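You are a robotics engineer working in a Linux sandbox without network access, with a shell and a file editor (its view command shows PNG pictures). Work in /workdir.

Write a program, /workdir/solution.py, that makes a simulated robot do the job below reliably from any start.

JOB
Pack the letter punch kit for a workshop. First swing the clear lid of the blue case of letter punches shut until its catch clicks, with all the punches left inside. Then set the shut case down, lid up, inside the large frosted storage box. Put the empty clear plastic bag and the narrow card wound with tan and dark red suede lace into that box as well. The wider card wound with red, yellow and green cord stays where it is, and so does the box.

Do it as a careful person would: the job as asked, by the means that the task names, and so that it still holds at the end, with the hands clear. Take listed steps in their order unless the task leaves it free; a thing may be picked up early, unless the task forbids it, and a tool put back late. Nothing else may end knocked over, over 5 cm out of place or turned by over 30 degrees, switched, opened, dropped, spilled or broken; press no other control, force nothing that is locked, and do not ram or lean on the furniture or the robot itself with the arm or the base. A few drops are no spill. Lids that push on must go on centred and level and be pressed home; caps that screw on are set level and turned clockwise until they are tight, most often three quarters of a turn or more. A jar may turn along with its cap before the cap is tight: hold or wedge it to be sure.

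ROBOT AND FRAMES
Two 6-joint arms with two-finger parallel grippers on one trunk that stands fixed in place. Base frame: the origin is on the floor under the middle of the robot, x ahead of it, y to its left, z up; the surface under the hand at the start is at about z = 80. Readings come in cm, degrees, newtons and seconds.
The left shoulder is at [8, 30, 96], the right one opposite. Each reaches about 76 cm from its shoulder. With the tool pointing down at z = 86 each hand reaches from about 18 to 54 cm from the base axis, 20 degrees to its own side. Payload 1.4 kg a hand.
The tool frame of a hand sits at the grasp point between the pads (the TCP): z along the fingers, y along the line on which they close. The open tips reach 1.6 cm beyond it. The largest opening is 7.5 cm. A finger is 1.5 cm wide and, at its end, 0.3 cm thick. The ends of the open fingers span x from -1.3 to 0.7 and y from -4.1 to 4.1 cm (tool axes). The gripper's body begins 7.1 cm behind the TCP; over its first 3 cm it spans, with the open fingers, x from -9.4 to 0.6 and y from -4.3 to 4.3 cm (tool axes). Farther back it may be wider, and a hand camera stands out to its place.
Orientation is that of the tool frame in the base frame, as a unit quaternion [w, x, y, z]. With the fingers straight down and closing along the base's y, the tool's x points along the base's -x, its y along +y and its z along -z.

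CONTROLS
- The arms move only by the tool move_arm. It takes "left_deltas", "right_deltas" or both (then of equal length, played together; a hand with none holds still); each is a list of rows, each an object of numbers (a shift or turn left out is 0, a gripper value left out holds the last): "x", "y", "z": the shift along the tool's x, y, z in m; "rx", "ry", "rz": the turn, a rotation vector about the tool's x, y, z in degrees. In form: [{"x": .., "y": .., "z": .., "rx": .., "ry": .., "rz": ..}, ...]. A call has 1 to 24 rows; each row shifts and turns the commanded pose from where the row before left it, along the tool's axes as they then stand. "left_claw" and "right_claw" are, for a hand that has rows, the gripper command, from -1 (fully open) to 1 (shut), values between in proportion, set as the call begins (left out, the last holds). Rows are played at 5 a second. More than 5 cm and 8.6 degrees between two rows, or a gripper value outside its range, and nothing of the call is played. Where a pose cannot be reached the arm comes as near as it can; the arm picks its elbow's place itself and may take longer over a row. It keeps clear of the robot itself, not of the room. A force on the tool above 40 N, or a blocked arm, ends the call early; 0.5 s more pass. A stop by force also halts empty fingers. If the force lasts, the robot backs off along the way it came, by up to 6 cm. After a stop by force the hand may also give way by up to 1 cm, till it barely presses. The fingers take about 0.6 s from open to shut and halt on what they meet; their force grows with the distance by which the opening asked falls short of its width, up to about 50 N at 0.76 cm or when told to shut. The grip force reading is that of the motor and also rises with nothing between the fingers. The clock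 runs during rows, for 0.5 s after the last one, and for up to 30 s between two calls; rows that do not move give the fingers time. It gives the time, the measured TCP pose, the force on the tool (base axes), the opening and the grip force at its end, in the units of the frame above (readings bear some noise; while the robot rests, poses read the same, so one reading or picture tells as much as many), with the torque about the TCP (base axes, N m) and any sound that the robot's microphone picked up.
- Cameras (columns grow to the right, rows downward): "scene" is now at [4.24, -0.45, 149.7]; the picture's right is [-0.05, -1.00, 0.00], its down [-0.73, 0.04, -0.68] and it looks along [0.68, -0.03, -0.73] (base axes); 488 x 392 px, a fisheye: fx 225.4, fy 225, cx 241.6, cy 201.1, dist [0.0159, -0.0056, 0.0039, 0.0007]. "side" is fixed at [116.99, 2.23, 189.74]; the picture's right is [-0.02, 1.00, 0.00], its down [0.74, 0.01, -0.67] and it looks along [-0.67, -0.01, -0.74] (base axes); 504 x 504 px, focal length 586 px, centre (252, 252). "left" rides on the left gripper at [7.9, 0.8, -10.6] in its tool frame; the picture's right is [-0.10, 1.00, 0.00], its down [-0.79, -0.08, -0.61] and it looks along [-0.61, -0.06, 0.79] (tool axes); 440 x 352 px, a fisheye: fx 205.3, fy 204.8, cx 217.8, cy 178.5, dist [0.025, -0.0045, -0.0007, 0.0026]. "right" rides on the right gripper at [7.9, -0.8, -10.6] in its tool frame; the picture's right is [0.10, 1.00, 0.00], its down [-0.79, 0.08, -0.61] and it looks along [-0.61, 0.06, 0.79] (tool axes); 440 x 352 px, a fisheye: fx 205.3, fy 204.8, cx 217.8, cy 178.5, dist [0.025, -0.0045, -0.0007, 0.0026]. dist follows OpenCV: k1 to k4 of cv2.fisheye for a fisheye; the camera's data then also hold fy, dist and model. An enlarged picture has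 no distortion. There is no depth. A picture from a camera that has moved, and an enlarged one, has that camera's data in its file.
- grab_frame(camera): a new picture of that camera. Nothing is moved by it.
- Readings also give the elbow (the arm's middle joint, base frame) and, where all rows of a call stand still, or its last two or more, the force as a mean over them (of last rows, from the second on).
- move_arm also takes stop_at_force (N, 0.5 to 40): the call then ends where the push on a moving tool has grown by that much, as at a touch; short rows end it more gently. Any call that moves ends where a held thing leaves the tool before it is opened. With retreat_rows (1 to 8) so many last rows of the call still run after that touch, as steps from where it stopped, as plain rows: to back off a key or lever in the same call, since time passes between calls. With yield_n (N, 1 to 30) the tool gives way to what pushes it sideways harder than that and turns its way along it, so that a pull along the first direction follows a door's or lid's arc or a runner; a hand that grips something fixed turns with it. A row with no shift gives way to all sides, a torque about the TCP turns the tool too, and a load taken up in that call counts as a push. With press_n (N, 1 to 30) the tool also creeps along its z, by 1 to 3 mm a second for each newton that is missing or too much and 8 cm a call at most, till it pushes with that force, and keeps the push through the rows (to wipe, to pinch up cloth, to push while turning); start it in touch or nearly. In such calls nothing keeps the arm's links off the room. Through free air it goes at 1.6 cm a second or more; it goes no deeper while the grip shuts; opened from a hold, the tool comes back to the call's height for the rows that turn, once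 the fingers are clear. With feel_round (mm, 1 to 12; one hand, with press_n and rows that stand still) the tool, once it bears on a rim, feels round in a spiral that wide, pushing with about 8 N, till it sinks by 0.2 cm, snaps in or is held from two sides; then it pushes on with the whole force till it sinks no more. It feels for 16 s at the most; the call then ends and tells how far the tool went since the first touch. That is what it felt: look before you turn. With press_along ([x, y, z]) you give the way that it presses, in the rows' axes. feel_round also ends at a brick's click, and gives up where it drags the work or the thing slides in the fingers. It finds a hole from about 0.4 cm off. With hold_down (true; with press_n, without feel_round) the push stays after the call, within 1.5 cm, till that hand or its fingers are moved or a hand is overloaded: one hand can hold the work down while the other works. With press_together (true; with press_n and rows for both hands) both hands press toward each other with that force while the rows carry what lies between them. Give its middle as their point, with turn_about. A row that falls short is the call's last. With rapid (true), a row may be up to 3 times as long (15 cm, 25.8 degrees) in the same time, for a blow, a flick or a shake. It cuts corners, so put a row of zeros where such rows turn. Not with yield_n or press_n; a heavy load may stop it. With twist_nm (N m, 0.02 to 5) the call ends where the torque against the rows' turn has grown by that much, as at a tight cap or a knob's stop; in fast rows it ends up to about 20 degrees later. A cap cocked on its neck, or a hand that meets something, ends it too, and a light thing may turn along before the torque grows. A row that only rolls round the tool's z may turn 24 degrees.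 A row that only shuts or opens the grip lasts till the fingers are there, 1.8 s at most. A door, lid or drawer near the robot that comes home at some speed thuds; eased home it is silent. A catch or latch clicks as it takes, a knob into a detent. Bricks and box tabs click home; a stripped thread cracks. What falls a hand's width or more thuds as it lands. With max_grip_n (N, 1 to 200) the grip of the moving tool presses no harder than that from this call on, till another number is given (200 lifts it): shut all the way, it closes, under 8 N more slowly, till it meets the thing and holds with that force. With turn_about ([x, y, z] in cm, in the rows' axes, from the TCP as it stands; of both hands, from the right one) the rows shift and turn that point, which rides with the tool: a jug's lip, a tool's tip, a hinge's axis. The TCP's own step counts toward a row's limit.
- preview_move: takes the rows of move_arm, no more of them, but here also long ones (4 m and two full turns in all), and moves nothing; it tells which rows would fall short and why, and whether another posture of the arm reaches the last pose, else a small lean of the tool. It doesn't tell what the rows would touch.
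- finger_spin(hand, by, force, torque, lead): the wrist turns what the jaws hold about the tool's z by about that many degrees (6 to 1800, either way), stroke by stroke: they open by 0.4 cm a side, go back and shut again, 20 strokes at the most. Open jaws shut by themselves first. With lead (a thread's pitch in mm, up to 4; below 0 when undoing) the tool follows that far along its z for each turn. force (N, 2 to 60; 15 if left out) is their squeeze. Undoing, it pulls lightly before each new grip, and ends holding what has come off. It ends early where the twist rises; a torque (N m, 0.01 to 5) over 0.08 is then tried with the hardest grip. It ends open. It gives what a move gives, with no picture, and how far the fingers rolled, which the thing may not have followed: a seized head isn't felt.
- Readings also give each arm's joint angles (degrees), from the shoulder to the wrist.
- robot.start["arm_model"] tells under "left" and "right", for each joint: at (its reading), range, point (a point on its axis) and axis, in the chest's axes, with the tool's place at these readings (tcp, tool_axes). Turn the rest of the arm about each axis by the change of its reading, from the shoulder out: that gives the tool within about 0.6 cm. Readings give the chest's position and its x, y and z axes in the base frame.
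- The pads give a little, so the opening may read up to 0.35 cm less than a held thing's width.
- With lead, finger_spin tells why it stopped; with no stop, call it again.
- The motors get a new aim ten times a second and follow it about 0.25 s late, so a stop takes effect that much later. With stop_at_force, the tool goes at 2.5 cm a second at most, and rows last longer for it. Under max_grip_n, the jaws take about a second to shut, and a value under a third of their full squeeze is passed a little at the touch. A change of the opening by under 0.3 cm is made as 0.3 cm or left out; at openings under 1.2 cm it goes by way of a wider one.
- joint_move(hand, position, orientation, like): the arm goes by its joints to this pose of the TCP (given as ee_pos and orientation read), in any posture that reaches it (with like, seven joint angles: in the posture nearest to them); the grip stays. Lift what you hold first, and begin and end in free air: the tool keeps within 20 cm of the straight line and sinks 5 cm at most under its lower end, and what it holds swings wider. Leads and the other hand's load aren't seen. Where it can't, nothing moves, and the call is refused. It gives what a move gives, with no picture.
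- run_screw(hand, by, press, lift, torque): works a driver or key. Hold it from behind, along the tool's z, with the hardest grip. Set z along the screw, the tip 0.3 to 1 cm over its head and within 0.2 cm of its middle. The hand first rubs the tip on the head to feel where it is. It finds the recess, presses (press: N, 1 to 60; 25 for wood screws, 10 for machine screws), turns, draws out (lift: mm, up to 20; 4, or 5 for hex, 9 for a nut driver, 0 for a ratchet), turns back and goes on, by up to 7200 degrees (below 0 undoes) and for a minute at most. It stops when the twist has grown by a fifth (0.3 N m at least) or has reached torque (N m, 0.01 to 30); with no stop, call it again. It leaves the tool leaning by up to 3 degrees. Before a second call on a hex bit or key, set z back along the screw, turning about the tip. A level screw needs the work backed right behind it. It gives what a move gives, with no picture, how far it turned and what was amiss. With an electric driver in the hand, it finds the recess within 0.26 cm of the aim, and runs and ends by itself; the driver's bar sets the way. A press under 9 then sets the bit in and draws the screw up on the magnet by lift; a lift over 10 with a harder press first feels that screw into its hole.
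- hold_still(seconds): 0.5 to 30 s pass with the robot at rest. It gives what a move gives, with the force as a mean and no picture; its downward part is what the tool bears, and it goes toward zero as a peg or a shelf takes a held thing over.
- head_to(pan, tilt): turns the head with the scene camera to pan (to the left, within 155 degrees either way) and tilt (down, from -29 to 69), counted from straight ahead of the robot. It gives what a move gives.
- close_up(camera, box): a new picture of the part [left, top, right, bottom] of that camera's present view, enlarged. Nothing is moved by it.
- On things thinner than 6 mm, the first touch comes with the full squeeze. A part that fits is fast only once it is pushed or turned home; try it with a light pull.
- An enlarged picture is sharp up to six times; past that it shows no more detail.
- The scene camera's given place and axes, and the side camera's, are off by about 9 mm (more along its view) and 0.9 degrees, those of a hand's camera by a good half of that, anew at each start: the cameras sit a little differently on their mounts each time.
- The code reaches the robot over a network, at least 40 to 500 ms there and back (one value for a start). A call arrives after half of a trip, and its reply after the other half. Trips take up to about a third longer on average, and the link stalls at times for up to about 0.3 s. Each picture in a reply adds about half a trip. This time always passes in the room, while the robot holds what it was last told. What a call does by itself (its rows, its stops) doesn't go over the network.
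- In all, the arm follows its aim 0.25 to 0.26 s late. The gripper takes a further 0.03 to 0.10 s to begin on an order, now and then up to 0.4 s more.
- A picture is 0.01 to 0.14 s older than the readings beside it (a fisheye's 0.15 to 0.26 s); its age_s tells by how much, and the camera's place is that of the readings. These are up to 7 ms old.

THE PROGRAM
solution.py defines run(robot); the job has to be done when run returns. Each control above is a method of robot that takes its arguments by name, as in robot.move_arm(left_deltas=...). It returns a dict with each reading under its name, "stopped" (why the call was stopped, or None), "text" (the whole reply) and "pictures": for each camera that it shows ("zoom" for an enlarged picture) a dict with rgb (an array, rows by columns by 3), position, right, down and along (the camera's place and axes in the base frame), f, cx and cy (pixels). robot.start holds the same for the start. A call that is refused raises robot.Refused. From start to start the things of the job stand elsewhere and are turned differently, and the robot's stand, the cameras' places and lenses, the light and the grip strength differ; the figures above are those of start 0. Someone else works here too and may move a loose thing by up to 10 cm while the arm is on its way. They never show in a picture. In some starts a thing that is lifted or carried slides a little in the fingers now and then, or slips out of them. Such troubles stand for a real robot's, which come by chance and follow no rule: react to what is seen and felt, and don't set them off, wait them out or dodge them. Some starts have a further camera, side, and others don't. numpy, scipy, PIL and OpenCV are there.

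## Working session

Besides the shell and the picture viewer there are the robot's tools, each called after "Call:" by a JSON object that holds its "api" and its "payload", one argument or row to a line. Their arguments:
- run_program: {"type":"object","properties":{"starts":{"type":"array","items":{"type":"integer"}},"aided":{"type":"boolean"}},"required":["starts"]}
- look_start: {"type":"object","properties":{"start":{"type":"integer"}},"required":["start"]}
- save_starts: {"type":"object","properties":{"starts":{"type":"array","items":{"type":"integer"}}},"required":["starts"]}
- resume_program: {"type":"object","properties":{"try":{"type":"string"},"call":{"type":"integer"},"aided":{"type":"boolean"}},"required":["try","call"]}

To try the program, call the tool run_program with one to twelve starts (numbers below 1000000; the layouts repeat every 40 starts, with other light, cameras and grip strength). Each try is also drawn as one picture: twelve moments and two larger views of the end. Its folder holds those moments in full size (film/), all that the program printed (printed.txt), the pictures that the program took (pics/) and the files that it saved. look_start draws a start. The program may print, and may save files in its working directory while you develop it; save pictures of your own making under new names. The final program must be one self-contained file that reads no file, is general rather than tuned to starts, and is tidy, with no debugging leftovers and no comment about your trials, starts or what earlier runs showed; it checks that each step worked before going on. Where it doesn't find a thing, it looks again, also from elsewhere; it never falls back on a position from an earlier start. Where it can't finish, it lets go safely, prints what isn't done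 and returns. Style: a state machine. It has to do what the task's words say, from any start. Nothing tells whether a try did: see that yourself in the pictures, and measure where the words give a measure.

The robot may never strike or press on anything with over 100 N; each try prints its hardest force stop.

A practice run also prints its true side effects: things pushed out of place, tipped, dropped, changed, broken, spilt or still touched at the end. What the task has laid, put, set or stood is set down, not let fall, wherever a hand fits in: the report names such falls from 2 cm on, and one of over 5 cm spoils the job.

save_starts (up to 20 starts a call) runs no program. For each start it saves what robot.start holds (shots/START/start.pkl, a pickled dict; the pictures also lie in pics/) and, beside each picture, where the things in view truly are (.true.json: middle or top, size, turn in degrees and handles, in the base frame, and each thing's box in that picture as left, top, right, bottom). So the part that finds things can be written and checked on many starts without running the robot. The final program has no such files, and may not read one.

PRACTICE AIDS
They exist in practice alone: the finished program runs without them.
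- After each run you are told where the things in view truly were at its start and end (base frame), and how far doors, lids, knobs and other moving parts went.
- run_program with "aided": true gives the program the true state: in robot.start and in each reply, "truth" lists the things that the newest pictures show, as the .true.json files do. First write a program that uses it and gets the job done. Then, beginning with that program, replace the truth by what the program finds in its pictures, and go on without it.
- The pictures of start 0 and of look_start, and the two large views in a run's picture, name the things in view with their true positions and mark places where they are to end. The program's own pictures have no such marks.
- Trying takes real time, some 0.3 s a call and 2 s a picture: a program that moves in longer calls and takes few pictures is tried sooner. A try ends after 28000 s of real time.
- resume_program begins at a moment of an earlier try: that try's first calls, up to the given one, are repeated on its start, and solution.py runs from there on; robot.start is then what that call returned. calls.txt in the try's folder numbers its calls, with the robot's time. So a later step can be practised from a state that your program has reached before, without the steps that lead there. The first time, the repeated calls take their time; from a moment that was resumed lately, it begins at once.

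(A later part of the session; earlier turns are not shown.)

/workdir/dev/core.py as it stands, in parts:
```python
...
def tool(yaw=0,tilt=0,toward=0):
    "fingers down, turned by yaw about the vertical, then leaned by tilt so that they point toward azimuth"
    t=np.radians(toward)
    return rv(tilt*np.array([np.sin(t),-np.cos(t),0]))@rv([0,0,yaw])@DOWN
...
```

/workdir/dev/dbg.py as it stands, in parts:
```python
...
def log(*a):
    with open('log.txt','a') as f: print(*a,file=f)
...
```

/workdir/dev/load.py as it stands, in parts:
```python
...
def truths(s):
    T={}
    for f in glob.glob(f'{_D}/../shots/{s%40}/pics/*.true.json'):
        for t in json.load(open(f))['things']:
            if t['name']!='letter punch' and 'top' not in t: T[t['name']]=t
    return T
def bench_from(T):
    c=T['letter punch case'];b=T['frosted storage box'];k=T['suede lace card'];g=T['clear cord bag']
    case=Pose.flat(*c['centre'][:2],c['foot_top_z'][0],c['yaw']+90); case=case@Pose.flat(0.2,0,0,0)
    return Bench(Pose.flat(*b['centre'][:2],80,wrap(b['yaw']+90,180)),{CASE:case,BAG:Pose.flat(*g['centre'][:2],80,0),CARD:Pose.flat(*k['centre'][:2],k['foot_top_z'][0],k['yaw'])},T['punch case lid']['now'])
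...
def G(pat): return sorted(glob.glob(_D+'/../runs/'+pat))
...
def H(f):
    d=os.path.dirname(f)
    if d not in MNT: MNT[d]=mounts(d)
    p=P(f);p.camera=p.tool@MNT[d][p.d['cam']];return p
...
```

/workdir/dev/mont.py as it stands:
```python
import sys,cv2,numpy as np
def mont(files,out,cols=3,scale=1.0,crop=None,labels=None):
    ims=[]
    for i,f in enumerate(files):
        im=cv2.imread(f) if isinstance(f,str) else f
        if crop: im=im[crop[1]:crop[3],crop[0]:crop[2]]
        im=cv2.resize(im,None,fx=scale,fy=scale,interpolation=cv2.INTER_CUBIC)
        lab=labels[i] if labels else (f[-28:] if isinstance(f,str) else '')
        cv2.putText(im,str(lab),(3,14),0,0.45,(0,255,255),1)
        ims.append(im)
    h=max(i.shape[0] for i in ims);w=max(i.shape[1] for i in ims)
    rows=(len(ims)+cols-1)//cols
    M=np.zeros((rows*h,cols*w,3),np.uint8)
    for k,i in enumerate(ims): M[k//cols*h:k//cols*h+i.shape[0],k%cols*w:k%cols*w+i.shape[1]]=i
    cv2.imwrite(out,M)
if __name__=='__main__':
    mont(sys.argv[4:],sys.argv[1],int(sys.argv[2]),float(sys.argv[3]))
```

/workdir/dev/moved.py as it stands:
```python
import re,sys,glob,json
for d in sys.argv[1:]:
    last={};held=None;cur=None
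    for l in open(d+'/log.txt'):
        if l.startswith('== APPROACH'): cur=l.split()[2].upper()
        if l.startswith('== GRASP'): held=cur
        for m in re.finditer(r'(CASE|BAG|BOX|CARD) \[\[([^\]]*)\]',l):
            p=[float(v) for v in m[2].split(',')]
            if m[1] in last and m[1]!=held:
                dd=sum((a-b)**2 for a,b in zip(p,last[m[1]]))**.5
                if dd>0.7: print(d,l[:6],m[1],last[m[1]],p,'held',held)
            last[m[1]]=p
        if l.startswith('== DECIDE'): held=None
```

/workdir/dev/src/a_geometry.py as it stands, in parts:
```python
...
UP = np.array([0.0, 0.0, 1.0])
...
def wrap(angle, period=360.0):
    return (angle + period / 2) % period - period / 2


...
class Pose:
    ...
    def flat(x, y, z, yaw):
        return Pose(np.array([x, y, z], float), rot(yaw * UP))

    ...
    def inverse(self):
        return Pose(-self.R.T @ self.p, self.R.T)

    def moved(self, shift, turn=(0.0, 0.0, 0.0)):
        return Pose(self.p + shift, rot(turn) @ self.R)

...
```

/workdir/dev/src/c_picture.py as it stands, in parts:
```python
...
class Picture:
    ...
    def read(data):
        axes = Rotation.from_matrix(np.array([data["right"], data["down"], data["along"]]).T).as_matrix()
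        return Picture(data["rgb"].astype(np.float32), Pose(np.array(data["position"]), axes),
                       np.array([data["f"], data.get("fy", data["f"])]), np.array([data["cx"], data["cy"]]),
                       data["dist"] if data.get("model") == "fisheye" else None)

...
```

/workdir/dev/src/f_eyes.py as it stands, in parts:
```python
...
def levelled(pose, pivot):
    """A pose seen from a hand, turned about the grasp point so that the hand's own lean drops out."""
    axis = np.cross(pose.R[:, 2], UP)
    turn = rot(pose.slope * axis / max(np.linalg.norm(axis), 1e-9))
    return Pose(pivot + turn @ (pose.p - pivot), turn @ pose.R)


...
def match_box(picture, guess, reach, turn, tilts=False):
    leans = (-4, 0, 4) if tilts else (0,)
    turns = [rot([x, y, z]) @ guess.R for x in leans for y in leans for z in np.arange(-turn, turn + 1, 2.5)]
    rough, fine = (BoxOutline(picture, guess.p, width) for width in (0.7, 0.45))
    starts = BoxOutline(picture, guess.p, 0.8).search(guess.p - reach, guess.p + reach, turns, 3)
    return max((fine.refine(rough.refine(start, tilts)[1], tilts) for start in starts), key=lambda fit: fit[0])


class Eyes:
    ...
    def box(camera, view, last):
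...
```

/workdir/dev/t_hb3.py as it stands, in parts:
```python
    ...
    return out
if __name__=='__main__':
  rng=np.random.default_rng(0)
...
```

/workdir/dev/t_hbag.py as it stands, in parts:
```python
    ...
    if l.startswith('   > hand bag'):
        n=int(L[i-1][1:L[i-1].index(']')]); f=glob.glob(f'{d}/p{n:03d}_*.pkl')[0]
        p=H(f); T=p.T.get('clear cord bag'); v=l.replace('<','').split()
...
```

View /workdir/dev/view/a.png

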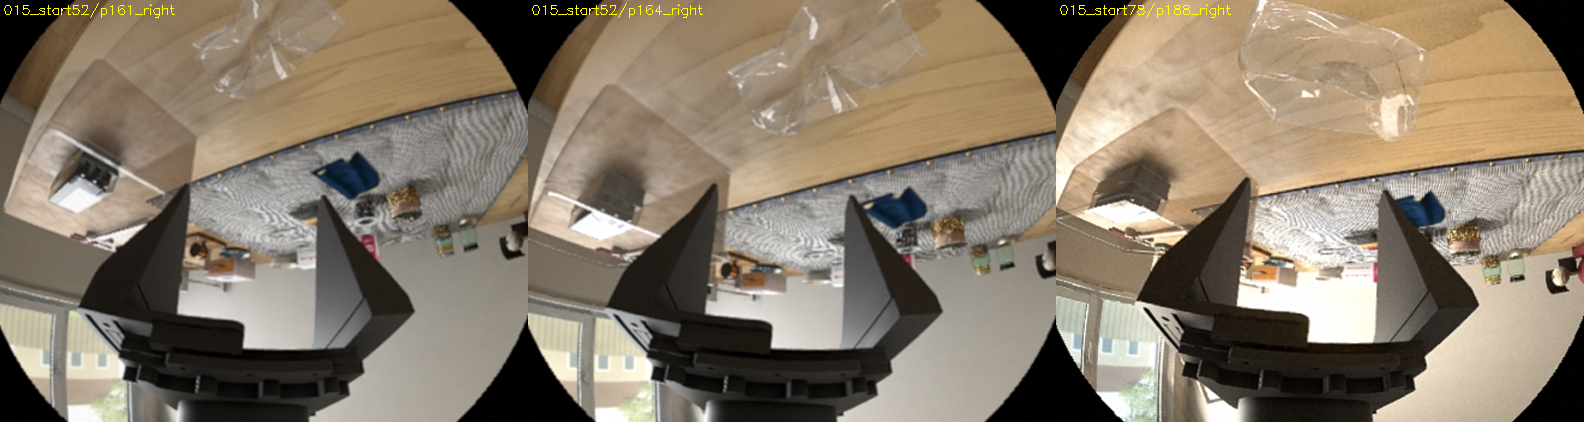

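```bash
cd /workdir/dev
cat > t_hb4.py <<'E'
from load import *
import sys
rng=np.random.default_rng(0)
def cases(pat):
  for d in G(pat):
    L=open(d+'/log.txt').read().split('\n')
    for i,l in enumerate(L):
      if l.startswith('   > hand box'):
        n=int(L[i-1][1:L[i-1].index(']')]); p=H(glob.glob(f'{d}/p{n:03d}_*.pkl')[0]); T=truths(int(d.split('start')[1]))['frosted storage box']
        yield p,Pose.flat(*T['centre'][:2],80,wrap(T['yaw']+90,180)),l.split()[3]
if __name__=='__main__':
  for k,(p,T,s0) in enumerate(cases(sys.argv[1])):
    if k%2!=int(sys.argv[2]): continue
    o=[];t0=time.time()
    for j in range(3):
        g=T.moved(np.r_[rng.normal(0,1.2,2),0],rng.normal(0,1)*UP)
        s,q=match_box(p,g,4.5,7.5,True);q=levelled(q,p.tool.p);e=T.inverse()(q.p)
        o.append(f'{s:.2f} [{e[0]:.1f} {e[1]:.1f} {e[2]:.1f}]')
    print(p.name[4:],s0,'|',' '.join(o),f'{(time.time()-t0)/3:.1f}s',flush=True)
E
export OMP_NUM_THREADS=1; (python3 t_hb4.py '015_*' 0 > /tmp/a.txt & python3 t_hb4.py '015_*' 1 > /tmp/b.txt; wait); sort /tmp/a.txt /tmp/b.txt
```

```text
start14/p090_right 0.80 | 0.80 [0.4 0.6 0.2] 0.81 [0.4 0.6 0.2] 0.80 [0.4 0.6 0.2] 0.8s
start14/p146_left 0.75 | 0.59 [-1.8 -0.4 -0.4] 0.72 [-0.8 -0.4 0.5] 0.75 [-0.9 -0.4 0.5] 0.8s
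start14/p221_right 0.62 | 0.63 [0.3 0.6 0.3] 0.61 [0.2 0.4 0.3] 0.65 [0.1 -0.6 -0.1] 0.8s
start3/p040_right 0.76 | 0.76 [-0.6 -0.8 0.2] 0.76 [-0.6 -0.8 0.2] 0.76 [-0.6 -0.7 0.2] 0.7s
start3/p113_right 0.67 | 0.68 [-0.5 -0.9 0.4] 0.65 [-0.9 -1.7 0.4] 0.65 [-1.1 -1.1 0.3] 0.8s
start3/p195_right 0.66 | 0.66 [-0.6 -1.0 0.4] 0.66 [-0.7 -1.5 0.5] 0.66 [-0.7 -1.3 0.5] 0.8s
start45/p091_right 0.61 | 0.75 [0.2 0.5 0.0] 0.74 [0.3 0.5 -0.0] 0.61 [0.5 1.1 -0.5] 0.8s
start45/p180_right 0.81 | 0.81 [0.3 1.1 -0.0] 0.81 [0.3 1.1 -0.1] 0.81 [0.2 0.0 0.0] 0.8s
start47/p094_right 0.82 | 0.83 [0.1 0.0 0.2] 0.82 [0.2 0.0 0.1] 0.76 [0.3 0.1 0.2] 0.8s
start47/p201_right 0.80 | 0.79 [0.1 0.8 0.3] 0.80 [0.1 0.8 0.3] 0.80 [0.2 0.8 0.3] 0.8s
start47/p278_right 0.76 | 0.76 [0.2 0.8 0.3] 0.76 [0.1 0.8 0.3] 0.76 [0.1 0.8 0.3] 0.8s
start48/p041_right 0.78 | 0.78 [-1.0 0.2 -0.2] 0.79 [-0.7 0.0 -0.1] 0.78 [-0.8 0.2 -0.2] 0.8s
start48/p100_right 0.71 | 0.74 [-0.9 0.2 -0.3] 0.72 [-1.2 0.2 -0.3] 0.74 [-0.9 0.2 -0.3] 0.8s
start48/p203_right 0.53 | 0.60 [-0.2 -0.6 -0.0] 0.60 [-0.2 -0.6 -0.0] 0.53 [-0.2 1.8 0.4] 1.0s
start48/p231_right 0.52 | 0.52 [-0.7 -3.1 -0.1] 0.53 [-0.6 -2.7 -0.1] 0.63 [-0.2 -0.6 -0.1] 0.8s
start49/p040_right 0.84 | 0.84 [0.8 0.6 0.5] 0.82 [0.7 0.7 0.4] 0.83 [0.8 0.7 0.4] 1.1s
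start49/p135_right 0.79 | 0.79 [0.7 0.7 0.2] 0.79 [0.5 0.7 0.2] 0.79 [0.4 0.7 0.2] 1.0s
start49/p212_right 0.78 | 0.78 [0.5 0.7 0.2] 0.77 [0.3 0.8 0.1] 0.78 [0.5 0.7 0.2] 1.0s
start52/p040_right 0.86 | 0.86 [0.7 0.7 0.1] 0.84 [0.4 0.7 -0.1] 0.85 [0.5 0.7 -0.1] 1.1s
start52/p158_right 0.86 | 0.86 [-0.2 0.1 -0.1] 0.86 [-0.2 0.0 -0.1] 0.86 [-0.3 0.1 -0.1] 0.9s
start52/p177_right 0.81 | 0.81 [0.8 0.3 0.1] 0.81 [0.7 0.5 0.1] 0.80 [0.7 0.6 0.1] 0.8s
start52/p278_right 0.81 | 0.81 [0.5 0.2 0.1] 0.82 [0.7 0.4 0.1] 0.81 [0.7 0.4 0.2] 0.9s
start55/p040_right 0.79 | 0.77 [1.5 0.2 0.2] 0.70 [0.8 -1.2 -0.4] 0.78 [0.3 -0.1 0.1] 0.8s
start55/p131_right 0.69 | 0.77 [1.3 0.2 0.3] 0.82 [1.2 0.1 0.3] 0.76 [0.3 -0.0 0.1] 0.9s
start55/p206_right 0.74 | 0.79 [1.4 0.1 0.2] 0.76 [0.1 -0.0 0.0] 0.77 [1.5 0.1 0.2] 0.8s
start57/p129_right 0.88 | 0.88 [0.2 -0.1 -0.0] 0.88 [0.1 -0.1 -0.0] 0.88 [0.1 -0.2 -0.0] 0.8s
start58/p041_right 0.67 | 0.69 [0.2 0.6 -0.6] 0.72 [0.3 0.5 -0.4] 0.72 [0.2 -1.0 0.0] 1.2s
start58/p096_right 0.63 | 0.77 [0.2 0.5 -0.0] 0.76 [0.5 0.5 -0.1] 0.73 [0.4 -0.9 0.2] 0.9s
start58/p172_right 0.67 | 0.72 [0.3 -0.7 0.0] 0.72 [0.3 -0.7 0.0] 0.71 [0.1 -0.7 0.0] 0.8s
start63/p093_right 0.74 | 0.74 [0.2 -0.0 -0.0] 0.73 [0.4 -0.3 -0.1] 0.68 [0.2 1.0 -0.1] 0.9s
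start63/p184_right 0.63 | 0.65 [0.0 0.4 0.2] 0.64 [-0.2 0.2 -0.2] 0.66 [-0.1 0.1 0.1] 1.1s
start63/p215_right 0.66 | 0.65 [-0.1 0.2 0.1] 0.62 [-0.2 0.7 -0.0] 0.65 [-0.0 0.5 0.2] 0.9s
start63/p292_right 0.66 | 0.65 [-0.1 0.5 0.1] 0.63 [-0.1 0.5 -0.1] 0.66 [0.0 0.4 0.2] 0.9s
start78/p041_right 0.96 | 0.95 [0.1 -0.3 0.1] 0.96 [-0.0 -0.3 0.1] 0.96 [-0.1 -0.3 0.1] 1.2s
start78/p086_right 0.81 | 0.81 [0.0 -0.1 0.4] 0.81 [0.0 0.1 0.4] 0.81 [-0.0 0.3 0.3] 1.0s
start78/p182_right 0.94 | 0.95 [-0.0 -0.3 0.2] 0.74 [-0.1 2.1 0.4] 0.93 [0.1 -0.3 0.1] 1.0s
start78/p307_right 0.90 | 0.90 [0.2 -0.2 0.5] 0.88 [0.3 -0.3 0.3] 0.88 [-0.1 -0.3 0.2] 0.7s
```

```bash
cd /workdir/dev; wc -l src/*.py dbg.py; cat build.sh; cat src/a_geometry.py src/b_arm.py
```

```text
   82 src/a_geometry.py
  249 src/b_arm.py
  178 src/c_picture.py
  155 src/d_things.py
  262 src/e_plan.py
  208 src/f_eyes.py
  321 src/g_job.py
   60 dbg.py
 1515 total
#!/bin/bash
cat /workdir/dev/src/*.py "$@" > /workdir/solution.py; python3 -m py_compile /workdir/solution.py
from collections import Counter
from dataclasses import dataclass, field, replace
from enum import Enum, auto

import cv2
import numpy as np
from scipy import ndimage, optimize
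from scipy.spatial.transform import Rotation

# All lengths are in cm and all angles in degrees, in the base frame unless said otherwise.
TABLE_Z = 80.0
TRAVEL_Z = 96.0
BENCH_LOW, BENCH_HIGH = (20.0, -70.0), (66.0, 70.0)
UP = np.array([0.0, 0.0, 1.0])
FINGERS_DOWN = np.diag([-1.0, 1.0, -1.0])
FINGERTIP = np.array([0.0, 0.0, 1.6])
MOST_DROOP = 6.0


# ---------------------------------------------------------------- geometry

def rot(vector):
    return Rotation.from_rotvec(vector, degrees=True).as_matrix()


def rotvec(matrix):
    return Rotation.from_matrix(matrix).as_rotvec(degrees=True)


def heading(yaw):
    return np.array([np.cos(np.radians(yaw)), np.sin(np.radians(yaw)), 0.0])


def azimuth(vector):
    return float(np.degrees(np.arctan2(vector[1], vector[0])))


def wrap(angle, period=360.0):
    return (angle + period / 2) % period - period / 2


def outside(points, half):
    """Signed distance from a rectangle round the origin, measured along its axes."""
    return (np.abs(points[..., :2]) - half).max(-1)


def tool_axes(yaw, tilt=0.0):
    """Fingers down with the hand camera facing along yaw, then tipped forward by tilt."""
    return rot(yaw * UP) @ rot([0.0, -tilt, 0.0]) @ FINGERS_DOWN


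@dataclass
class Pose:
    p: np.ndarray
    R: np.ndarray = field(default_factory=lambda: np.eye(3))

    @staticmethod
    def flat(x, y, z, yaw):
        return Pose(np.array([x, y, z], float), rot(yaw * UP))

    @property
    def yaw(self):
        return azimuth(self.R[:, 0])

    @property
    def slope(self):
        return float(np.degrees(np.arccos(np.clip(self.R[2, 2], -1, 1))))

    def __call__(self, points):
        return np.asarray(points, float) @ self.R.T + self.p

    def __matmul__(self, other):
        return Pose(self(other.p), self.R @ other.R)

    def inverse(self):
        return Pose(-self.R.T @ self.p, self.R.T)

    def moved(self, shift, turn=(0.0, 0.0, 0.0)):
        return Pose(self.p + shift, rot(turn) @ self.R)

    def toward(self, other, share):
        return self.moved(share * (other.p - self.p), share * rotvec(other.R @ self.R.T))


# ---------------------------------------------------------------- arms

class Kinematics:
    """A base turn, three parallel pitch joints, a side swing and a roll."""

    def __init__(self, model, chest):
        used = [i for i, axis in enumerate(model["axis"]) if any(axis)]
        self.at = np.array(model["at"])[used]
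        self.low, self.high = np.array(model["range"])[used].T
        self.points = np.array(model["point"])[used] + chest
        self.axes = np.array(model["axis"])[used]
        self.axes /= np.linalg.norm(self.axes, axis=1, keepdims=True)
        self.tool = Pose(np.array(model["tcp"]) + chest,
                         Rotation.from_matrix(np.array(model["tool_axes"]).T).as_matrix())
        self.base = self.points[0]
        wrist = self.points[5] + self.axes[5] * ((self.points[4] - self.points[5]) @ self.axes[5])
        self.wrist = self.tool.inverse()(wrist)
        bearing, hand, swing, roll, centre = self._split(self.tool.p, self.tool.R)
        outward = heading(np.degrees(bearing))
        shoulder, elbow, joint = [(q - self.base) @ outward + 1j * q[2] for q in self.points[1:4]]
        self.shoulder = shoulder
        self.lengths = np.abs([elbow - shoulder, joint - elbow, centre - joint])
        self.signs = np.sign([self.axes[0, 2], 1, 1, 1, self.axes[4] @ outward,
                              self.axes[5] @ self.tool.R[:, 2]])
        self.offsets = self.at - self.signs * self._angles(self.tool.p, self.tool.R)

    def _split(self, p, R):
        wrist = p + R @ self.wrist - self.base * [1, 1, 0]
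        bearing = np.arctan2(wrist[..., 1], wrist[..., 0])
        c, s = np.cos(bearing)[..., None], np.sin(bearing)[..., None]
        out, side = c * R[..., 0, :] + s * R[..., 1, :], c * R[..., 1, :] - s * R[..., 0, :]
        hand = np.arctan2(R[..., 2, 2], out[..., 2])
        hand = np.where(hand > np.pi / 2, hand - 2 * np.pi, hand)
        centre = np.hypot(wrist[..., 0], wrist[..., 1]) + 1j * wrist[..., 2]
        return bearing, hand, np.arcsin(np.clip(side[..., 2], -1, 1)), np.arctan2(side[..., 0], side[..., 1]), centre

    def _angles(self, p, R):
        bearing, hand, swing, roll, centre = self._split(p, R)
        upper, fore, last = self.lengths
        span = centre - last * np.exp(1j * hand) - self.shoulder
        cosine = (np.abs(span) ** 2 - upper ** 2 - fore ** 2) / (2 * upper * fore)
        bend = np.arccos(np.clip(cosine, -1, 1))
        lift = np.angle(span) + np.arctan2(fore * np.sin(bend), upper + fore * np.cos(bend))
        return np.degrees(np.stack([bearing, -lift, bend, lift - bend - hand, swing, roll], -1))

    def joints(self, p, R):
        return self.offsets + self.signs * self._angles(p, R)

    def margin(self, p, R):
        """Degrees that the joint nearest to a limit has left; the way to a stretched elbow counts alike."""
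        angles = self._angles(p, R)
        joints = self.offsets + self.signs * angles
        upper, fore, _ = self.lengths
        slack = upper + fore - np.abs(upper + fore * np.exp(1j * np.radians(angles[..., 2])))
        return np.minimum(np.minimum(joints - self.low, self.high - joints).min(-1), 2.5 * slack - 2)

    def pose(self, joints):
        chain = Pose(np.zeros(3))
        for axis, point, angle in zip(self.axes, self.points, joints - self.at):
            turn = rot(axis * angle)
            chain = chain @ Pose(point - turn @ point, turn)
        return chain @ self.tool

    def leaned(self, pose, angle):
        """The pose with the fingers tipped away from the arm's base."""
        return pose.moved(0.0, angle * heading(azimuth(pose.p - self.base) - 90))

    def least_lean(self, pose, room):
        """The smallest lean that leaves the joints so much room, or else the best one."""
        angles = np.arange(-30.0, 61.0)
        turns = rot(angles[:, None] * heading(azimuth(pose.p - self.base) - 90))
        return angles[np.argmax(np.minimum(self.margin(pose.p, turns @ pose.R), room) - 0.03 * np.abs(angles))]

    def within_reach(self, pose):
        """The pose, rolled and leaned no more than it takes to keep the joints off their limits."""
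        roll = self.joints(pose.p, pose.R)[5]
        excess = roll - np.clip(roll, self.low[5] + 3, self.high[5] - 3)
        pose = Pose(pose.p, pose.R @ rot(-self.signs[5] * excess * UP))
        return self.leaned(pose, self.least_lean(pose, 1.5))


class Link:
    """The robot's controls together with the latest readings."""

    def __init__(self, robot):
        self.robot = robot
        self.readings = robot.start
        self.clicks = 0

    def call(self, control, **arguments):
        reply = getattr(self.robot, control)(**arguments)
        if "clock" in reply:
            self.readings = reply
            self.clicks += any(line.startswith("heard") and "click" in line
                               for line in reply["text"].splitlines())
        return reply

    def picture(self, camera, box=None):
        if box is None:
            return Picture.read(self.call("grab_frame", camera=camera)["pictures"][camera])
        return Picture.read(self.call("close_up", camera=camera, box=box)["pictures"]["zoom"])


class Hand:
    """An arm, with its aim: the commanded pose, which the soft arm follows only roughly."""

    def __init__(self, link, side):
        self.link, self.side = link, side
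        self.sign = 1 if side == "left" else -1
        self.arm = Kinematics(link.readings["arm_model"][side], np.array(link.readings["chest position"]))
        self.aim = self.pose
        self.droop = np.zeros((2, 3))
        self.parked = False
        self.shut = False
        self.settled = True

    @property
    def pose(self):
        w, x, y, z = self.link.readings[self.side + "_orientation"]
        return Pose(np.array(self.link.readings[self.side + "_ee_pos"]),
                    Rotation.from_quat([x, y, z, w]).as_matrix())

    @property
    def width(self):
        return self.link.readings[self.side + "_width"]

    def tucked(self, bearing):
        """A pose close to the shoulder, in which the arm can turn without sweeping the bench."""
        return Pose(self.arm.base * [1, 1, 0] + 24 * heading(bearing) + 99 * UP, tool_axes(bearing))

    def _play(self, poses, still, **options):
        rows, way = [], [self.aim, *poses]
        for step in (a.inverse() @ b for a, b in zip(way, poses)):
            rows.append(dict(zip(("x", "y", "z", "rx", "ry", "rz"), map(float, [*step.p / 100, *rotvec(step.R)]))))
        reply = self.link.call("move_arm", **{self.side + "_deltas": rows + [{}] * still}, **options)
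        finished = not reply["stopped"] and "out of reach" not in reply["text"]
        self.aim = way[-1] if finished else self.pose
        self.settled = False
        return finished

    def settle(self):
        """Wait till the arm has stopped swaying."""
        for _ in range(8):
            if not self.settled:
                before = self.pose.p
                self.link.call("hold_still", seconds=0.6)
                self.settled = np.linalg.norm(self.pose.p - before) < 0.08
        self.settled = True

    def follow(self, poses, speed=4.0, still=0, **options):
        """Go through the poses, easing in and out; speed is in cm a row. False if stopped."""
        way = [self.aim, *map(self.arm.within_reach, poses)]
        bends = np.abs(np.diff([self.arm.joints(pose.p, pose.R)[1:3] for pose in way], axis=0)).max(1)
        costs = [max(np.linalg.norm(b.p - a.p) / speed, bend / (1.3 * speed),
                     np.linalg.norm(rotvec(b.R @ a.R.T)) / min(7.5, 3.5 * speed), 1e-6)
                 for a, b, bend in zip(way, way[1:], bends)]
        marks = np.r_[0.0, np.cumsum(costs)]
        calls = int(np.ceil(marks[-1] / 18))
        count = int(np.ceil(marks[-1] / calls + 1.6))
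        pace = np.minimum(1.0, 0.4 * np.minimum(np.arange(1, count + 1), np.arange(count, 0, -1)))
        for call in range(calls):
            places = np.interp((call + np.cumsum(pace) / pace.sum()) * marks[-1] / calls, marks, range(len(way)))
            legs = np.minimum(places.astype(int), len(way) - 2)
            steps = [way[i].toward(way[i + 1], place - i) for i, place in zip(legs, places)]
            if not self._play(steps, still, **options):
                return False
        return True

    def grip(self, opening, force=200):
        claw = float(np.clip(1 - opening / 3.75, -1, 1))
        self._play([], 6, **{self.side + "_claw": claw, "max_grip_n": force})
        self.shut = opening == 0

    def column(self, start, height):
        """Poses straight up from start, leaning just as much as the reach needs."""
        poses, lean = [], 0.0
        for z in np.linspace(start.p[2], height, int(abs(height - start.p[2]) / 1.5) + 2)[1:]:
            pose = Pose(np.r_[start.p[:2], z], start.R)
            lean = max(lean, self.arm.least_lean(pose, 4.0), key=abs)
            poses.append(self.arm.leaned(pose, lean))
        return poses

    def rise(self, height, **options):
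        return self.aim.p[2] > height - 0.3 or self.follow(self.column(self.aim, height), **options)

    def swing(self, start, goal):
        """Poses from start to goal by the joints, never sagging between the two."""
        first, last = (self.arm.joints(pose.p, pose.R) for pose in (start, goal))
        poses = []
        for share in np.linspace(0, 1, 12)[1:-1]:
            pose = self.arm.pose(first + share * (last - first))
            pose.p[2] = start.p[2] + share * (goal.p[2] - start.p[2])
            poses.append(pose)
        return poses + [goal]

    def corner(self, pose):
        """The tucked pose by way of which the hand goes between its parking place and a pose over the bench."""
        return self.tucked(min(self.sign * azimuth(pose.p - self.arm.base), 30.0) * self.sign)

    def travel(self, *goals):
        """Go through poses at travelling height."""
        if not self.rise(TRAVEL_Z, speed=2.5):
            return False
        way = [self.aim, *([self.corner(goals[0])] if self.parked else []), *goals]
        self.parked = False
        return self.follow([pose for a, b in zip(way, way[1:]) for pose in self.swing(a, b)], still=1)

    def park(self):
        """Fold the arm away beside the robot. There it hardly droops, so its pose also tells its aim."""
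        for _ in range(3):
            if not self.parked:
                self.parked = self.travel(self.corner(self.aim), self.tucked(95.0 * self.sign))
                self.parked &= bool(np.linalg.norm(self.pose.p - self.aim.p) < 5.0)
                self.aim = self.pose

    def creep(self, shift):
        return self.follow([self.aim.moved(shift)], speed=1.2, still=1)

    def nudge(self, goal, gain=1.0):
        """Go to goal, allowing for a running mean of how far the soft arm rests from its aim."""
        pose = self.pose
        self.droop += gain * (np.array([pose.p - self.aim.p, rotvec(pose.R @ self.aim.R.T)]) - self.droop)
        self.droop = np.clip(self.droop, -MOST_DROOP, MOST_DROOP)
        return self.follow([goal.moved(*-self.droop)], speed=1.5, still=1)

    @property
    def lag(self):
        """How far the hand stands above its aim: it grows as the hand comes to bear on something."""
        return self.pose.p[2] - self.aim.p[2]

    def lower(self, goal):
        """Sink to a point in short steps, or till the hand comes to bear; gives the height that is left."""
        free = max(self.lag, 0.0)
        for _ in range(int((self.pose.p[2] - goal[2]) / 1.1) + 3):
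            miss = goal - self.pose.p
            if miss[2] > -0.25 or self.lag > free + 1.3:
                break
            if not self.creep(np.r_[0.5 * miss[:2], max(miss[2], -1.1)]):
                break
        return self.pose.p[2] - goal[2]

    def touch_down(self, lowest):
        """Sink till the hand stands still and bears a little on what is under it, but not below lowest."""
        while self.pose.p[2] > lowest:
            before = self.pose.p[2]
            if not self.creep(-0.7 * UP) or self.lag > (0.9 if before - self.pose.p[2] < 0.2 else 2.2):
                break
```

```bash
cd /workdir/dev; cat src/c_picture.py src/d_things.py
```

```text
# ---------------------------------------------------------------- pictures

@dataclass
class Picture:
    rgb: np.ndarray
    camera: Pose
    focal: np.ndarray
    centre: np.ndarray
    fisheye: list

    @staticmethod
    def read(data):
        axes = Rotation.from_matrix(np.array([data["right"], data["down"], data["along"]]).T).as_matrix()
        return Picture(data["rgb"].astype(np.float32), Pose(np.array(data["position"]), axes),
                       np.array([data["f"], data.get("fy", data["f"])]), np.array([data["cx"], data["cy"]]),
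                       data["dist"] if data.get("model") == "fisheye" else None)

    def project(self, points):
        local = self.camera.inverse()(points)
        if self.fisheye is None:
            return self.centre + self.focal * local[..., :2] / np.maximum(local[..., 2:], 1e-3)
        radius = np.maximum(np.linalg.norm(local[..., :2], axis=-1, keepdims=True), 1e-9)
        angle = np.minimum(np.arctan2(radius, local[..., 2:]), 1.5)
        bent = angle * np.polyval([*self.fisheye[::-1], 1.0], angle ** 2)
        return self.centre + self.focal * local[..., :2] * bent / radius

    def sample(self, points):
        """Colours at a two-dimensional array of points; not a number outside the picture."""
        pixels = self.project(points).astype(np.float32)
        return cv2.remap(self.rgb, pixels, None, cv2.INTER_LINEAR, borderValue=(np.nan,) * 4)

    def blurred(self, sigma):
        return replace(self, rgb=cv2.GaussianBlur(self.rgb, (0, 0), sigma))


def polyline(corners, spacing=1.2):
    corners = np.array(corners, float)
    return np.vstack([np.linspace(a, b, int(np.linalg.norm(b - a) / spacing) + 2)
                      for a, b in zip(corners, corners[1:])])


def edge(start, end, bright, spacing=0.4):
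    """Points along a straight edge, each with the direction to its bright side and that of the edge."""
    points = polyline([start, end], spacing)
    along = (points[-1] - points[0]) / np.linalg.norm(points[-1] - points[0])
    normal = bright - along * (along @ bright)
    return np.stack(np.broadcast_arrays(points, normal / np.linalg.norm(normal), along), 1)


def fit_edges(picture, pose, edges, tone, reaches, doubt, smear=0.0):
    """Move a model's edges onto those of the picture; gives the pose and the share of points that agree.

    tone turns colours into brightness, reaches are the search widths of the rounds, doubt is how far
    the pose may be off in three shifts and three turns, and smear averages along the edges.
    """
    points, normals, tangents = edges.transpose(1, 0, 2)
    doubt, change = np.array(doubt, float), np.zeros(6)

    def moved(amounts):
        return pose.moved(amounts[:3] * doubt[:3], amounts[3:] * doubt[3:])

    for reach in reaches:
        now = moved(change)
        offsets = np.linspace(-reach, reach, 33)
        lines = points[:, None] + offsets[:, None] * normals[:, None]
        profile = np.mean([tone(picture.sample(now(lines + shift * tangents[:, None])))
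                           for shift in np.linspace(-smear, smear, 7 if smear else 1)], axis=0)
        slope = np.nan_to_num(ndimage.gaussian_filter1d(profile, 1.5, axis=1, order=1, mode="nearest"))
        peak = np.maximum(slope - 0.6 * slope.max(1, keepdims=True), 0) ** 2
        peak *= np.abs(np.arange(33) - slope.argmax(1)[:, None]) <= 3
        found = peak @ offsets / np.maximum(peak.sum(1), 1e-12)
        strength = np.clip(slope.max(1) / (np.percentile(slope.max(1), 60) + 1e-9), 0, 1)
        target = picture.project(now(points + found[:, None] * normals))
        along = picture.project(now(points + 0.05 * tangents)) - picture.project(now(points))
        across = along[:, ::-1] * [1, -1] / (np.linalg.norm(along, axis=1, keepdims=True) + 1e-9)
        scale = np.abs(((picture.project(now(points + normals * reach / 6))
                         - picture.project(now(points))) * across).sum(1)) + 0.2

        def misses(amounts):
            return ((picture.project(moved(amounts)(points)) - target) * across).sum(1) / scale

        weight = strength
        for _ in range(4):
            change = optimize.least_squares(lambda amounts: np.r_[weight * misses(amounts), amounts], change,
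                                            method="lm", max_nfev=30).x
            weight = strength / np.sqrt(1 + misses(change) ** 2) ** 1.5
    return moved(change), float(np.mean((np.abs(misses(change)) < 1.5) & (strength > 0.25)))


def tones(rgb):
    """Brightness and two measures of hue; a colour cast only adds a constant to each."""
    r, g, b = np.moveaxis(np.log(np.asarray(rgb, np.float32) + 20), -1, 0)
    return np.stack([(r + g + b) / 3, r - b, 2 * (r - g)], -1)


def grid(low, high, cell, z):
    x, y = np.meshgrid(*(np.arange(a, b + cell / 2, cell) for a, b in zip(low[:2], high[:2])), indexing="ij")
    return np.stack([x, y, np.full_like(x, z)], -1)


def top_view(picture, points):
    """The tones of a picture at a grid of points, smoothed to the grid's cell."""
    middle = points[len(points) // 2, points.shape[1] // 2]
    cell = picture.focal[0] * np.linalg.norm(points[1, 0] - points[0, 0]) / np.linalg.norm(middle - picture.camera.p)
    return tones(picture.blurred(0.4 * cell).sample(points))


def peaks(scores, spacing, count):
    """The best cells of a stack of score maps, each the best of its neighbourhood, with their layers."""
    best, layers = np.max(scores, 0), np.argmax(scores, 0)
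    cells = np.argwhere(best == ndimage.maximum_filter(best, spacing))
    cells = cells[np.argsort(-best[tuple(cells.T)])[:count]]
    return [(tuple(cell), layers[tuple(cell)]) for cell in cells]


class Look:
    """A thing seen from above, made of level patches (x0, x1, y0, y1, z, colour); later ones cover earlier."""

    def __init__(self, *patches):
        bounds = np.array([patch[:4] for patch in patches])
        points = grid(bounds[:, ::2].min(0) + 0.1, bounds[:, 1::2].max(0), 0.2, np.nan).reshape(-1, 3)
        colours = np.zeros_like(points)
        for x0, x1, y0, y1, z, colour in patches:
            covered = ((points[:, :2] >= (x0, y0)) & (points[:, :2] < (x1, y1))).all(1)
            points[covered, 2], colours[covered] = z, colour
        used = np.isfinite(points[:, 2])
        self.points, self.tones = points[used], tones(colours[used])
        self.tones -= self.tones.mean(0)
        self.z = float(np.median(self.points[:, 2]))

    def search(self, picture, low, high, floor, yaws=range(0, 360, 8), count=1):
        """The places between two corners that are most like the thing, each the best of its neighbourhood."""
        cell = 0.5
        reach = int(np.linalg.norm(self.points[:, :2], axis=1).max() / cell) + 8
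        points = grid(np.subtract(low[:2], reach * cell), np.add(high[:2], reach * cell), cell, floor + self.z)
        image = top_view(picture, points)
        image = np.nan_to_num(image - np.nanmedian(image, axis=(0, 1)))
        ray = points.mean((0, 1)) - picture.camera.p
        scores = []
        for yaw in yaws:
            turned = self.points @ rot(yaw * UP).T
            flat = turned[:, :2] - (turned[:, 2:] - self.z) * np.clip(ray[:2] / ray[2], -1, 1)
            cells = tuple(np.clip(np.round(flat / cell).astype(int) + reach, 0, 2 * reach).T)
            weight, pattern = np.zeros((2 * reach + 1,) * 2), np.zeros((2 * reach + 1,) * 2 + (3,))
            np.add.at(weight, cells, 1.0)
            np.add.at(pattern, cells, self.tones)
            agree = sum(cv2.filter2D(image[..., i], -1, pattern[..., i]) for i in range(3))
            spread = (cv2.filter2D((image ** 2).sum(-1), -1, weight)
                      - (cv2.filter2D(image, -1, weight) ** 2).sum(-1) / weight.sum())
            scores.append(self.correlation(agree, spread)[reach:-reach, reach:-reach])
        points = points[reach:-reach, reach:-reach]
        return [Pose.flat(*points[place][:2], floor, yaws[turn]) for place, turn in peaks(scores, 16, count)]

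    def correlation(self, agree, spread):
        power = (self.tones ** 2).sum()
        return agree / np.sqrt((np.maximum(spread, 0) + 0.05 * power) * power)

    def refine(self, picture, pose):
        """The correlation and the pose after shifting and turning it in its own plane to fit best."""
        smooth = picture.blurred(0.15 * picture.focal[0] / np.linalg.norm(pose.p - picture.camera.p))

        def moved(change):
            return pose @ Pose.flat(change[0], change[1], 0.0, 8 * change[2])

        def misfit(change):
            seen = tones(smooth.sample(moved(change)(self.points)[None]))[0]
            seen = np.nan_to_num(seen - np.nan_to_num(seen).sum(0) / max(np.isfinite(seen[:, 0]).sum(), 1))
            return -self.correlation((seen * self.tones).sum(), (seen ** 2).sum())

        fit = climb(misfit, 3, 0.5)
        return -float(fit.fun), moved(fit.x)


def climb(misfit, count, step):
    return optimize.minimize(misfit, np.zeros(count), method="Nelder-Mead", options=dict(
        initial_simplex=step * (np.vstack([np.zeros(count), np.eye(count)]) - 0.25), xatol=0.02, fatol=1e-3))


# ---------------------------------------------------------------- what the things look like

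WOOD = (200, 160, 105)
PALENESS = np.float32([0.2, 1.0, 0.0])  # the mix of tones in which the wood's grain cancels
X, Y = np.eye(3)[:2]

# The case: x points to its hinge, and the label on its shut lid has a white part and a dark band.
LID_TOP = 5.65
LABEL_X, LABEL_Y = (-3.26, 1.19, 3.13), (-4.45, 7.37)
SHUT_CASE = Look((-3.0, 3.0, -7.6, 0.0, 4.6, (65, 65, 62)), (3.0, 4.4, -4.0, 7.0, LID_TOP, WOOD),
                 (*LABEL_X[:2], *LABEL_Y, LID_TOP, (240, 230, 200)), (*LABEL_X[1:], *LABEL_Y, LID_TOP, (55, 53, 48)))
OPEN_CASE = Look((-6.0, 5.0, -10.0, 10.0, 1.8, WOOD), (-4.0, 3.6, -8.4, 8.4, 1.8, (55, 58, 60)),
                 (6.7, 8.2, -4.4, 7.3, 9.0, (240, 230, 200)))
LABEL_EDGES = np.vstack(
    [edge((x, LABEL_Y[0] + 0.4, LID_TOP), (x, LABEL_Y[1] - 0.4, LID_TOP), bright)
     for x, bright in zip(LABEL_X, (X, -X, X))]
    + [edge((LABEL_X[0] + 0.3, y, LID_TOP), (LABEL_X[1] - 0.3, y, LID_TOP), bright, 0.2)
       for y, bright in zip(LABEL_Y, (Y, -Y))])

# The narrow card: dark red, tan and black lace, then a grey tab with a pale label toward its y.
LACE_CARD = Look((-4.2, 4.2, -6.4, 6.4, 1.4, WOOD), (-2.9, 2.9, -5.3, 5.3, 1.2, (80, 76, 60)),
                 (-1.3, 1.7, 1.2, 3.9, 1.2, (170, 160, 130)), (-3.0, 3.0, -4.9, -3.0, 2.1, (85, 45, 35)),
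                 (-3.0, 3.0, -3.0, -0.7, 2.2, (165, 120, 75)), (-3.0, 3.0, -0.7, 0.8, 2.1, (65, 55, 42)))

# The outline of the open fingers as a hand camera sees them, in the tool frame.
FINGER_EDGES = np.vstack([part for side in (1, -1) for part in (
    edge((0.6, side * 4.13, 1.2), (0.6, side * 4.54, -1.0), side * Y, 0.2),
    edge((0.6, side * 4.54, -1.0), (0.6, side * 5.38, -3.0), side * Y, 0.2),
    edge((-1.16, side * 3.75, 0.8), (-3.07, side * 3.75, -2.0), -side * Y, 0.2),
    edge((0.6, side * 3.8, 1.65), (0.6, side * 3.98, 1.65), UP, 0.03))])


def warmth(rgb):
    return np.log(np.maximum(2 * rgb[..., 0] - rgb[..., 2], 1) + 8)


def whiteness(rgb):
    return np.sqrt(rgb @ np.float32([0.2, 0.2, 0.6]))


def label_pose(picture, case):
    """The pose of the shut case in all six freedoms, and the share of the label's edges that is seen."""
    middle = np.array([0.0, np.mean(LABEL_Y), LID_TOP])
    edges = LABEL_EDGES - [middle, np.zeros(3), np.zeros(3)]
    pose, agreement = fit_edges(picture, case @ Pose(middle), edges, whiteness,
                                (1.0, 0.7, 0.4, 0.2, 0.15), (1, 1, 1, 4, 4, 4))
    return agreement, pose @ Pose(-middle)


class BoxOutline:
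    """The frosted box in a picture: its rim and its bottom edge are faint pale lines with a small step across."""

    RIM = np.array([8.78, 16.5, 10.35])
    BOTTOM = np.array([8.1, 15.7, 0.15])

    def __init__(self, picture, near, width):
        self.width = width
        self.stretch = min(int(np.ceil(5 / width ** 2)), 20)
        blur = 0.25 * width * picture.focal[0] / np.linalg.norm(near - picture.camera.p)
        self.picture = replace(picture, rgb=tones(picture.rgb)).blurred(max(blur, 0.6))
        rows = []
        for loop in (self.BOTTOM, self.RIM):
            for across, along, stretches in ((0, 1, 3), (1, 0, 2)):
                for side in (1, -1):
                    for share in np.linspace(-1, 1, stretches * self.stretch):
                        place = np.ones(3)
                        place[across], place[along] = side, share * (1 - 2 / self.BOTTOM[along])
                        rows.append((loop * place, side * np.eye(3)[across]))
        self.lines = np.array(rows).transpose(1, 0, 2)

    def scores(self, places, R):
        offsets, outward = self.lines @ R.T
        points = places[:, None] + offsets
        inner, middle, outer = (self.picture.sample(points + k * self.width * outward) for k in (-1, 0, 1))
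        step, ridge = inner - outer, (inner + outer) / 2 - middle
        faint = np.exp(-(step[..., 0] / 0.4) ** 2 - (step[..., 1] / 0.25) ** 2)

        def by_stretch(evidence):
            return np.nan_to_num(np.tanh(evidence) * faint).reshape(len(places), -1, self.stretch).mean(-1)

        return (by_stretch(ridge @ PALENESS / 0.03) + 0.5 * np.abs(by_stretch(step @ PALENESS / 0.06))
                + 0.25 * np.abs(by_stretch(step[..., 0] / 0.1))).mean(-1)

    def search(self, low, high, turns, count):
        points = grid(low, high, self.width, TABLE_Z)
        scores = [self.scores(points.reshape(-1, 3), R).reshape(points.shape[:2]) for R in turns]
        return [Pose(points[cell], turns[turn]) for cell, turn in peaks(scores, 5, count)]

    def refine(self, pose, tilts):
        """The score and the pose that fits best; the distance, and the slope if tilts, are left free."""
        ray = pose.p + 3 * UP - self.picture.camera.p

        def moved(change):
            turn = np.r_[change[4:] if tilts else (0, 0), change[3]]
            return pose.moved(np.r_[change[:2], 0] + 1.5 * change[2] * ray / ray[2], 4 * turn)

        def misfit(change):
            return 0.005 * (change[2:] ** 2).sum() - self.scores(moved(change).p[None], moved(change).R)[0]

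        fit = climb(misfit, 6 if tilts else 4, 0.6)
        return -float(fit.fun), moved(fit.x)


def find_bag(picture, low, high, floor, allowed=None):
    """The score and place of the patch that is paler, but not much brighter or darker, than all around it."""
    cell, reach = 0.5, 20
    points = grid(np.subtract(low[:2], reach * cell), np.add(high[:2], reach * cell), cell, floor + 1.5)
    image = top_view(picture, points)
    core = ndimage.median_filter(np.nan_to_num(image, nan=9.0), (9, 9, 1))
    ring = [np.round(18.5 * heading(yaw)[:2]).astype(int) for yaw in range(0, 360, 15)]
    around = np.array([np.roll(image, -offset, (0, 1)) for offset in ring])
    darker, paler, _ = np.moveaxis(around - core, -1, 0)
    votes = np.nan_to_num(np.tanh(paler / 0.08) * np.exp(-(darker / 0.25) ** 2 - (paler / 0.5) ** 4))
    scores = ndimage.gaussian_filter(votes.mean(0), 1.5)
    if allowed is not None:
        scores *= allowed(points)
    (cell, _), = peaks([scores[reach:-reach, reach:-reach]], 5, 1)
    cell = tuple(np.add(cell, reach))
    contrast = np.nan_to_num(np.nanmedian(paler[(..., *cell)]))
    alike = (np.abs(image - core[cell])[..., :2] < (0.25, max(0.5 * contrast, 0.02))).all(-1)
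    place = points[cell]
    for _ in range(4):
        patch = alike & (np.linalg.norm(points - place, axis=-1) < 7.5)
        place = points[patch].mean(0) if patch.any() else place
    return float(scores[cell]), Pose.flat(*place[:2], floor, 0.0)


def find_new_film(before, after, box):
    """How much paler a patch of the box's floor has become between two pictures, and its place."""
    points = box(grid(-BOX_INNER_FLOOR, BOX_INNER_FLOOR, 0.5, 2.0))
    paler = (top_view(before, points) - top_view(after, points))[..., 1]
    scores = ndimage.median_filter(np.nan_to_num(paler - np.median(np.nan_to_num(paler))), 9)
    (cell, _), = peaks([scores], 5, 1)
    return float(scores[cell]), Pose.flat(*points[cell][:2], TABLE_Z + BOX_FLOOR_Z, 0.0)


def bare_top(picture, things):
    """A test of whether points lie well inside the wood of the table, bare but for the given things."""
    cell = 0.5
    points = grid(BENCH_LOW, BENCH_HIGH, cell, TABLE_Z)
    image = top_view(picture, points)
    wood = np.nanmedian(image[(np.abs(points[..., :2] - (42, 10)) < (9, 30)).all(-1)], axis=0)
    bare = (np.abs(image - wood) < (0.25, 0.11, 0.12)).all(-1)
    rays = picture.camera.p - points
    for kind, pose in things.items():
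        for height in (0.0, kind.height):
            bare |= outside(pose.inverse()(points + height * rays / rays[..., 2:]), kind.half) < 1.5
    room = cell * ndimage.distance_transform_edt(ndimage.binary_closing(bare, iterations=2))

    def is_bare(places):
        return ndimage.map_coordinates(room, ((places[:, :2] - BENCH_LOW) / cell).T, order=0) > 2.0

    return is_bare
```

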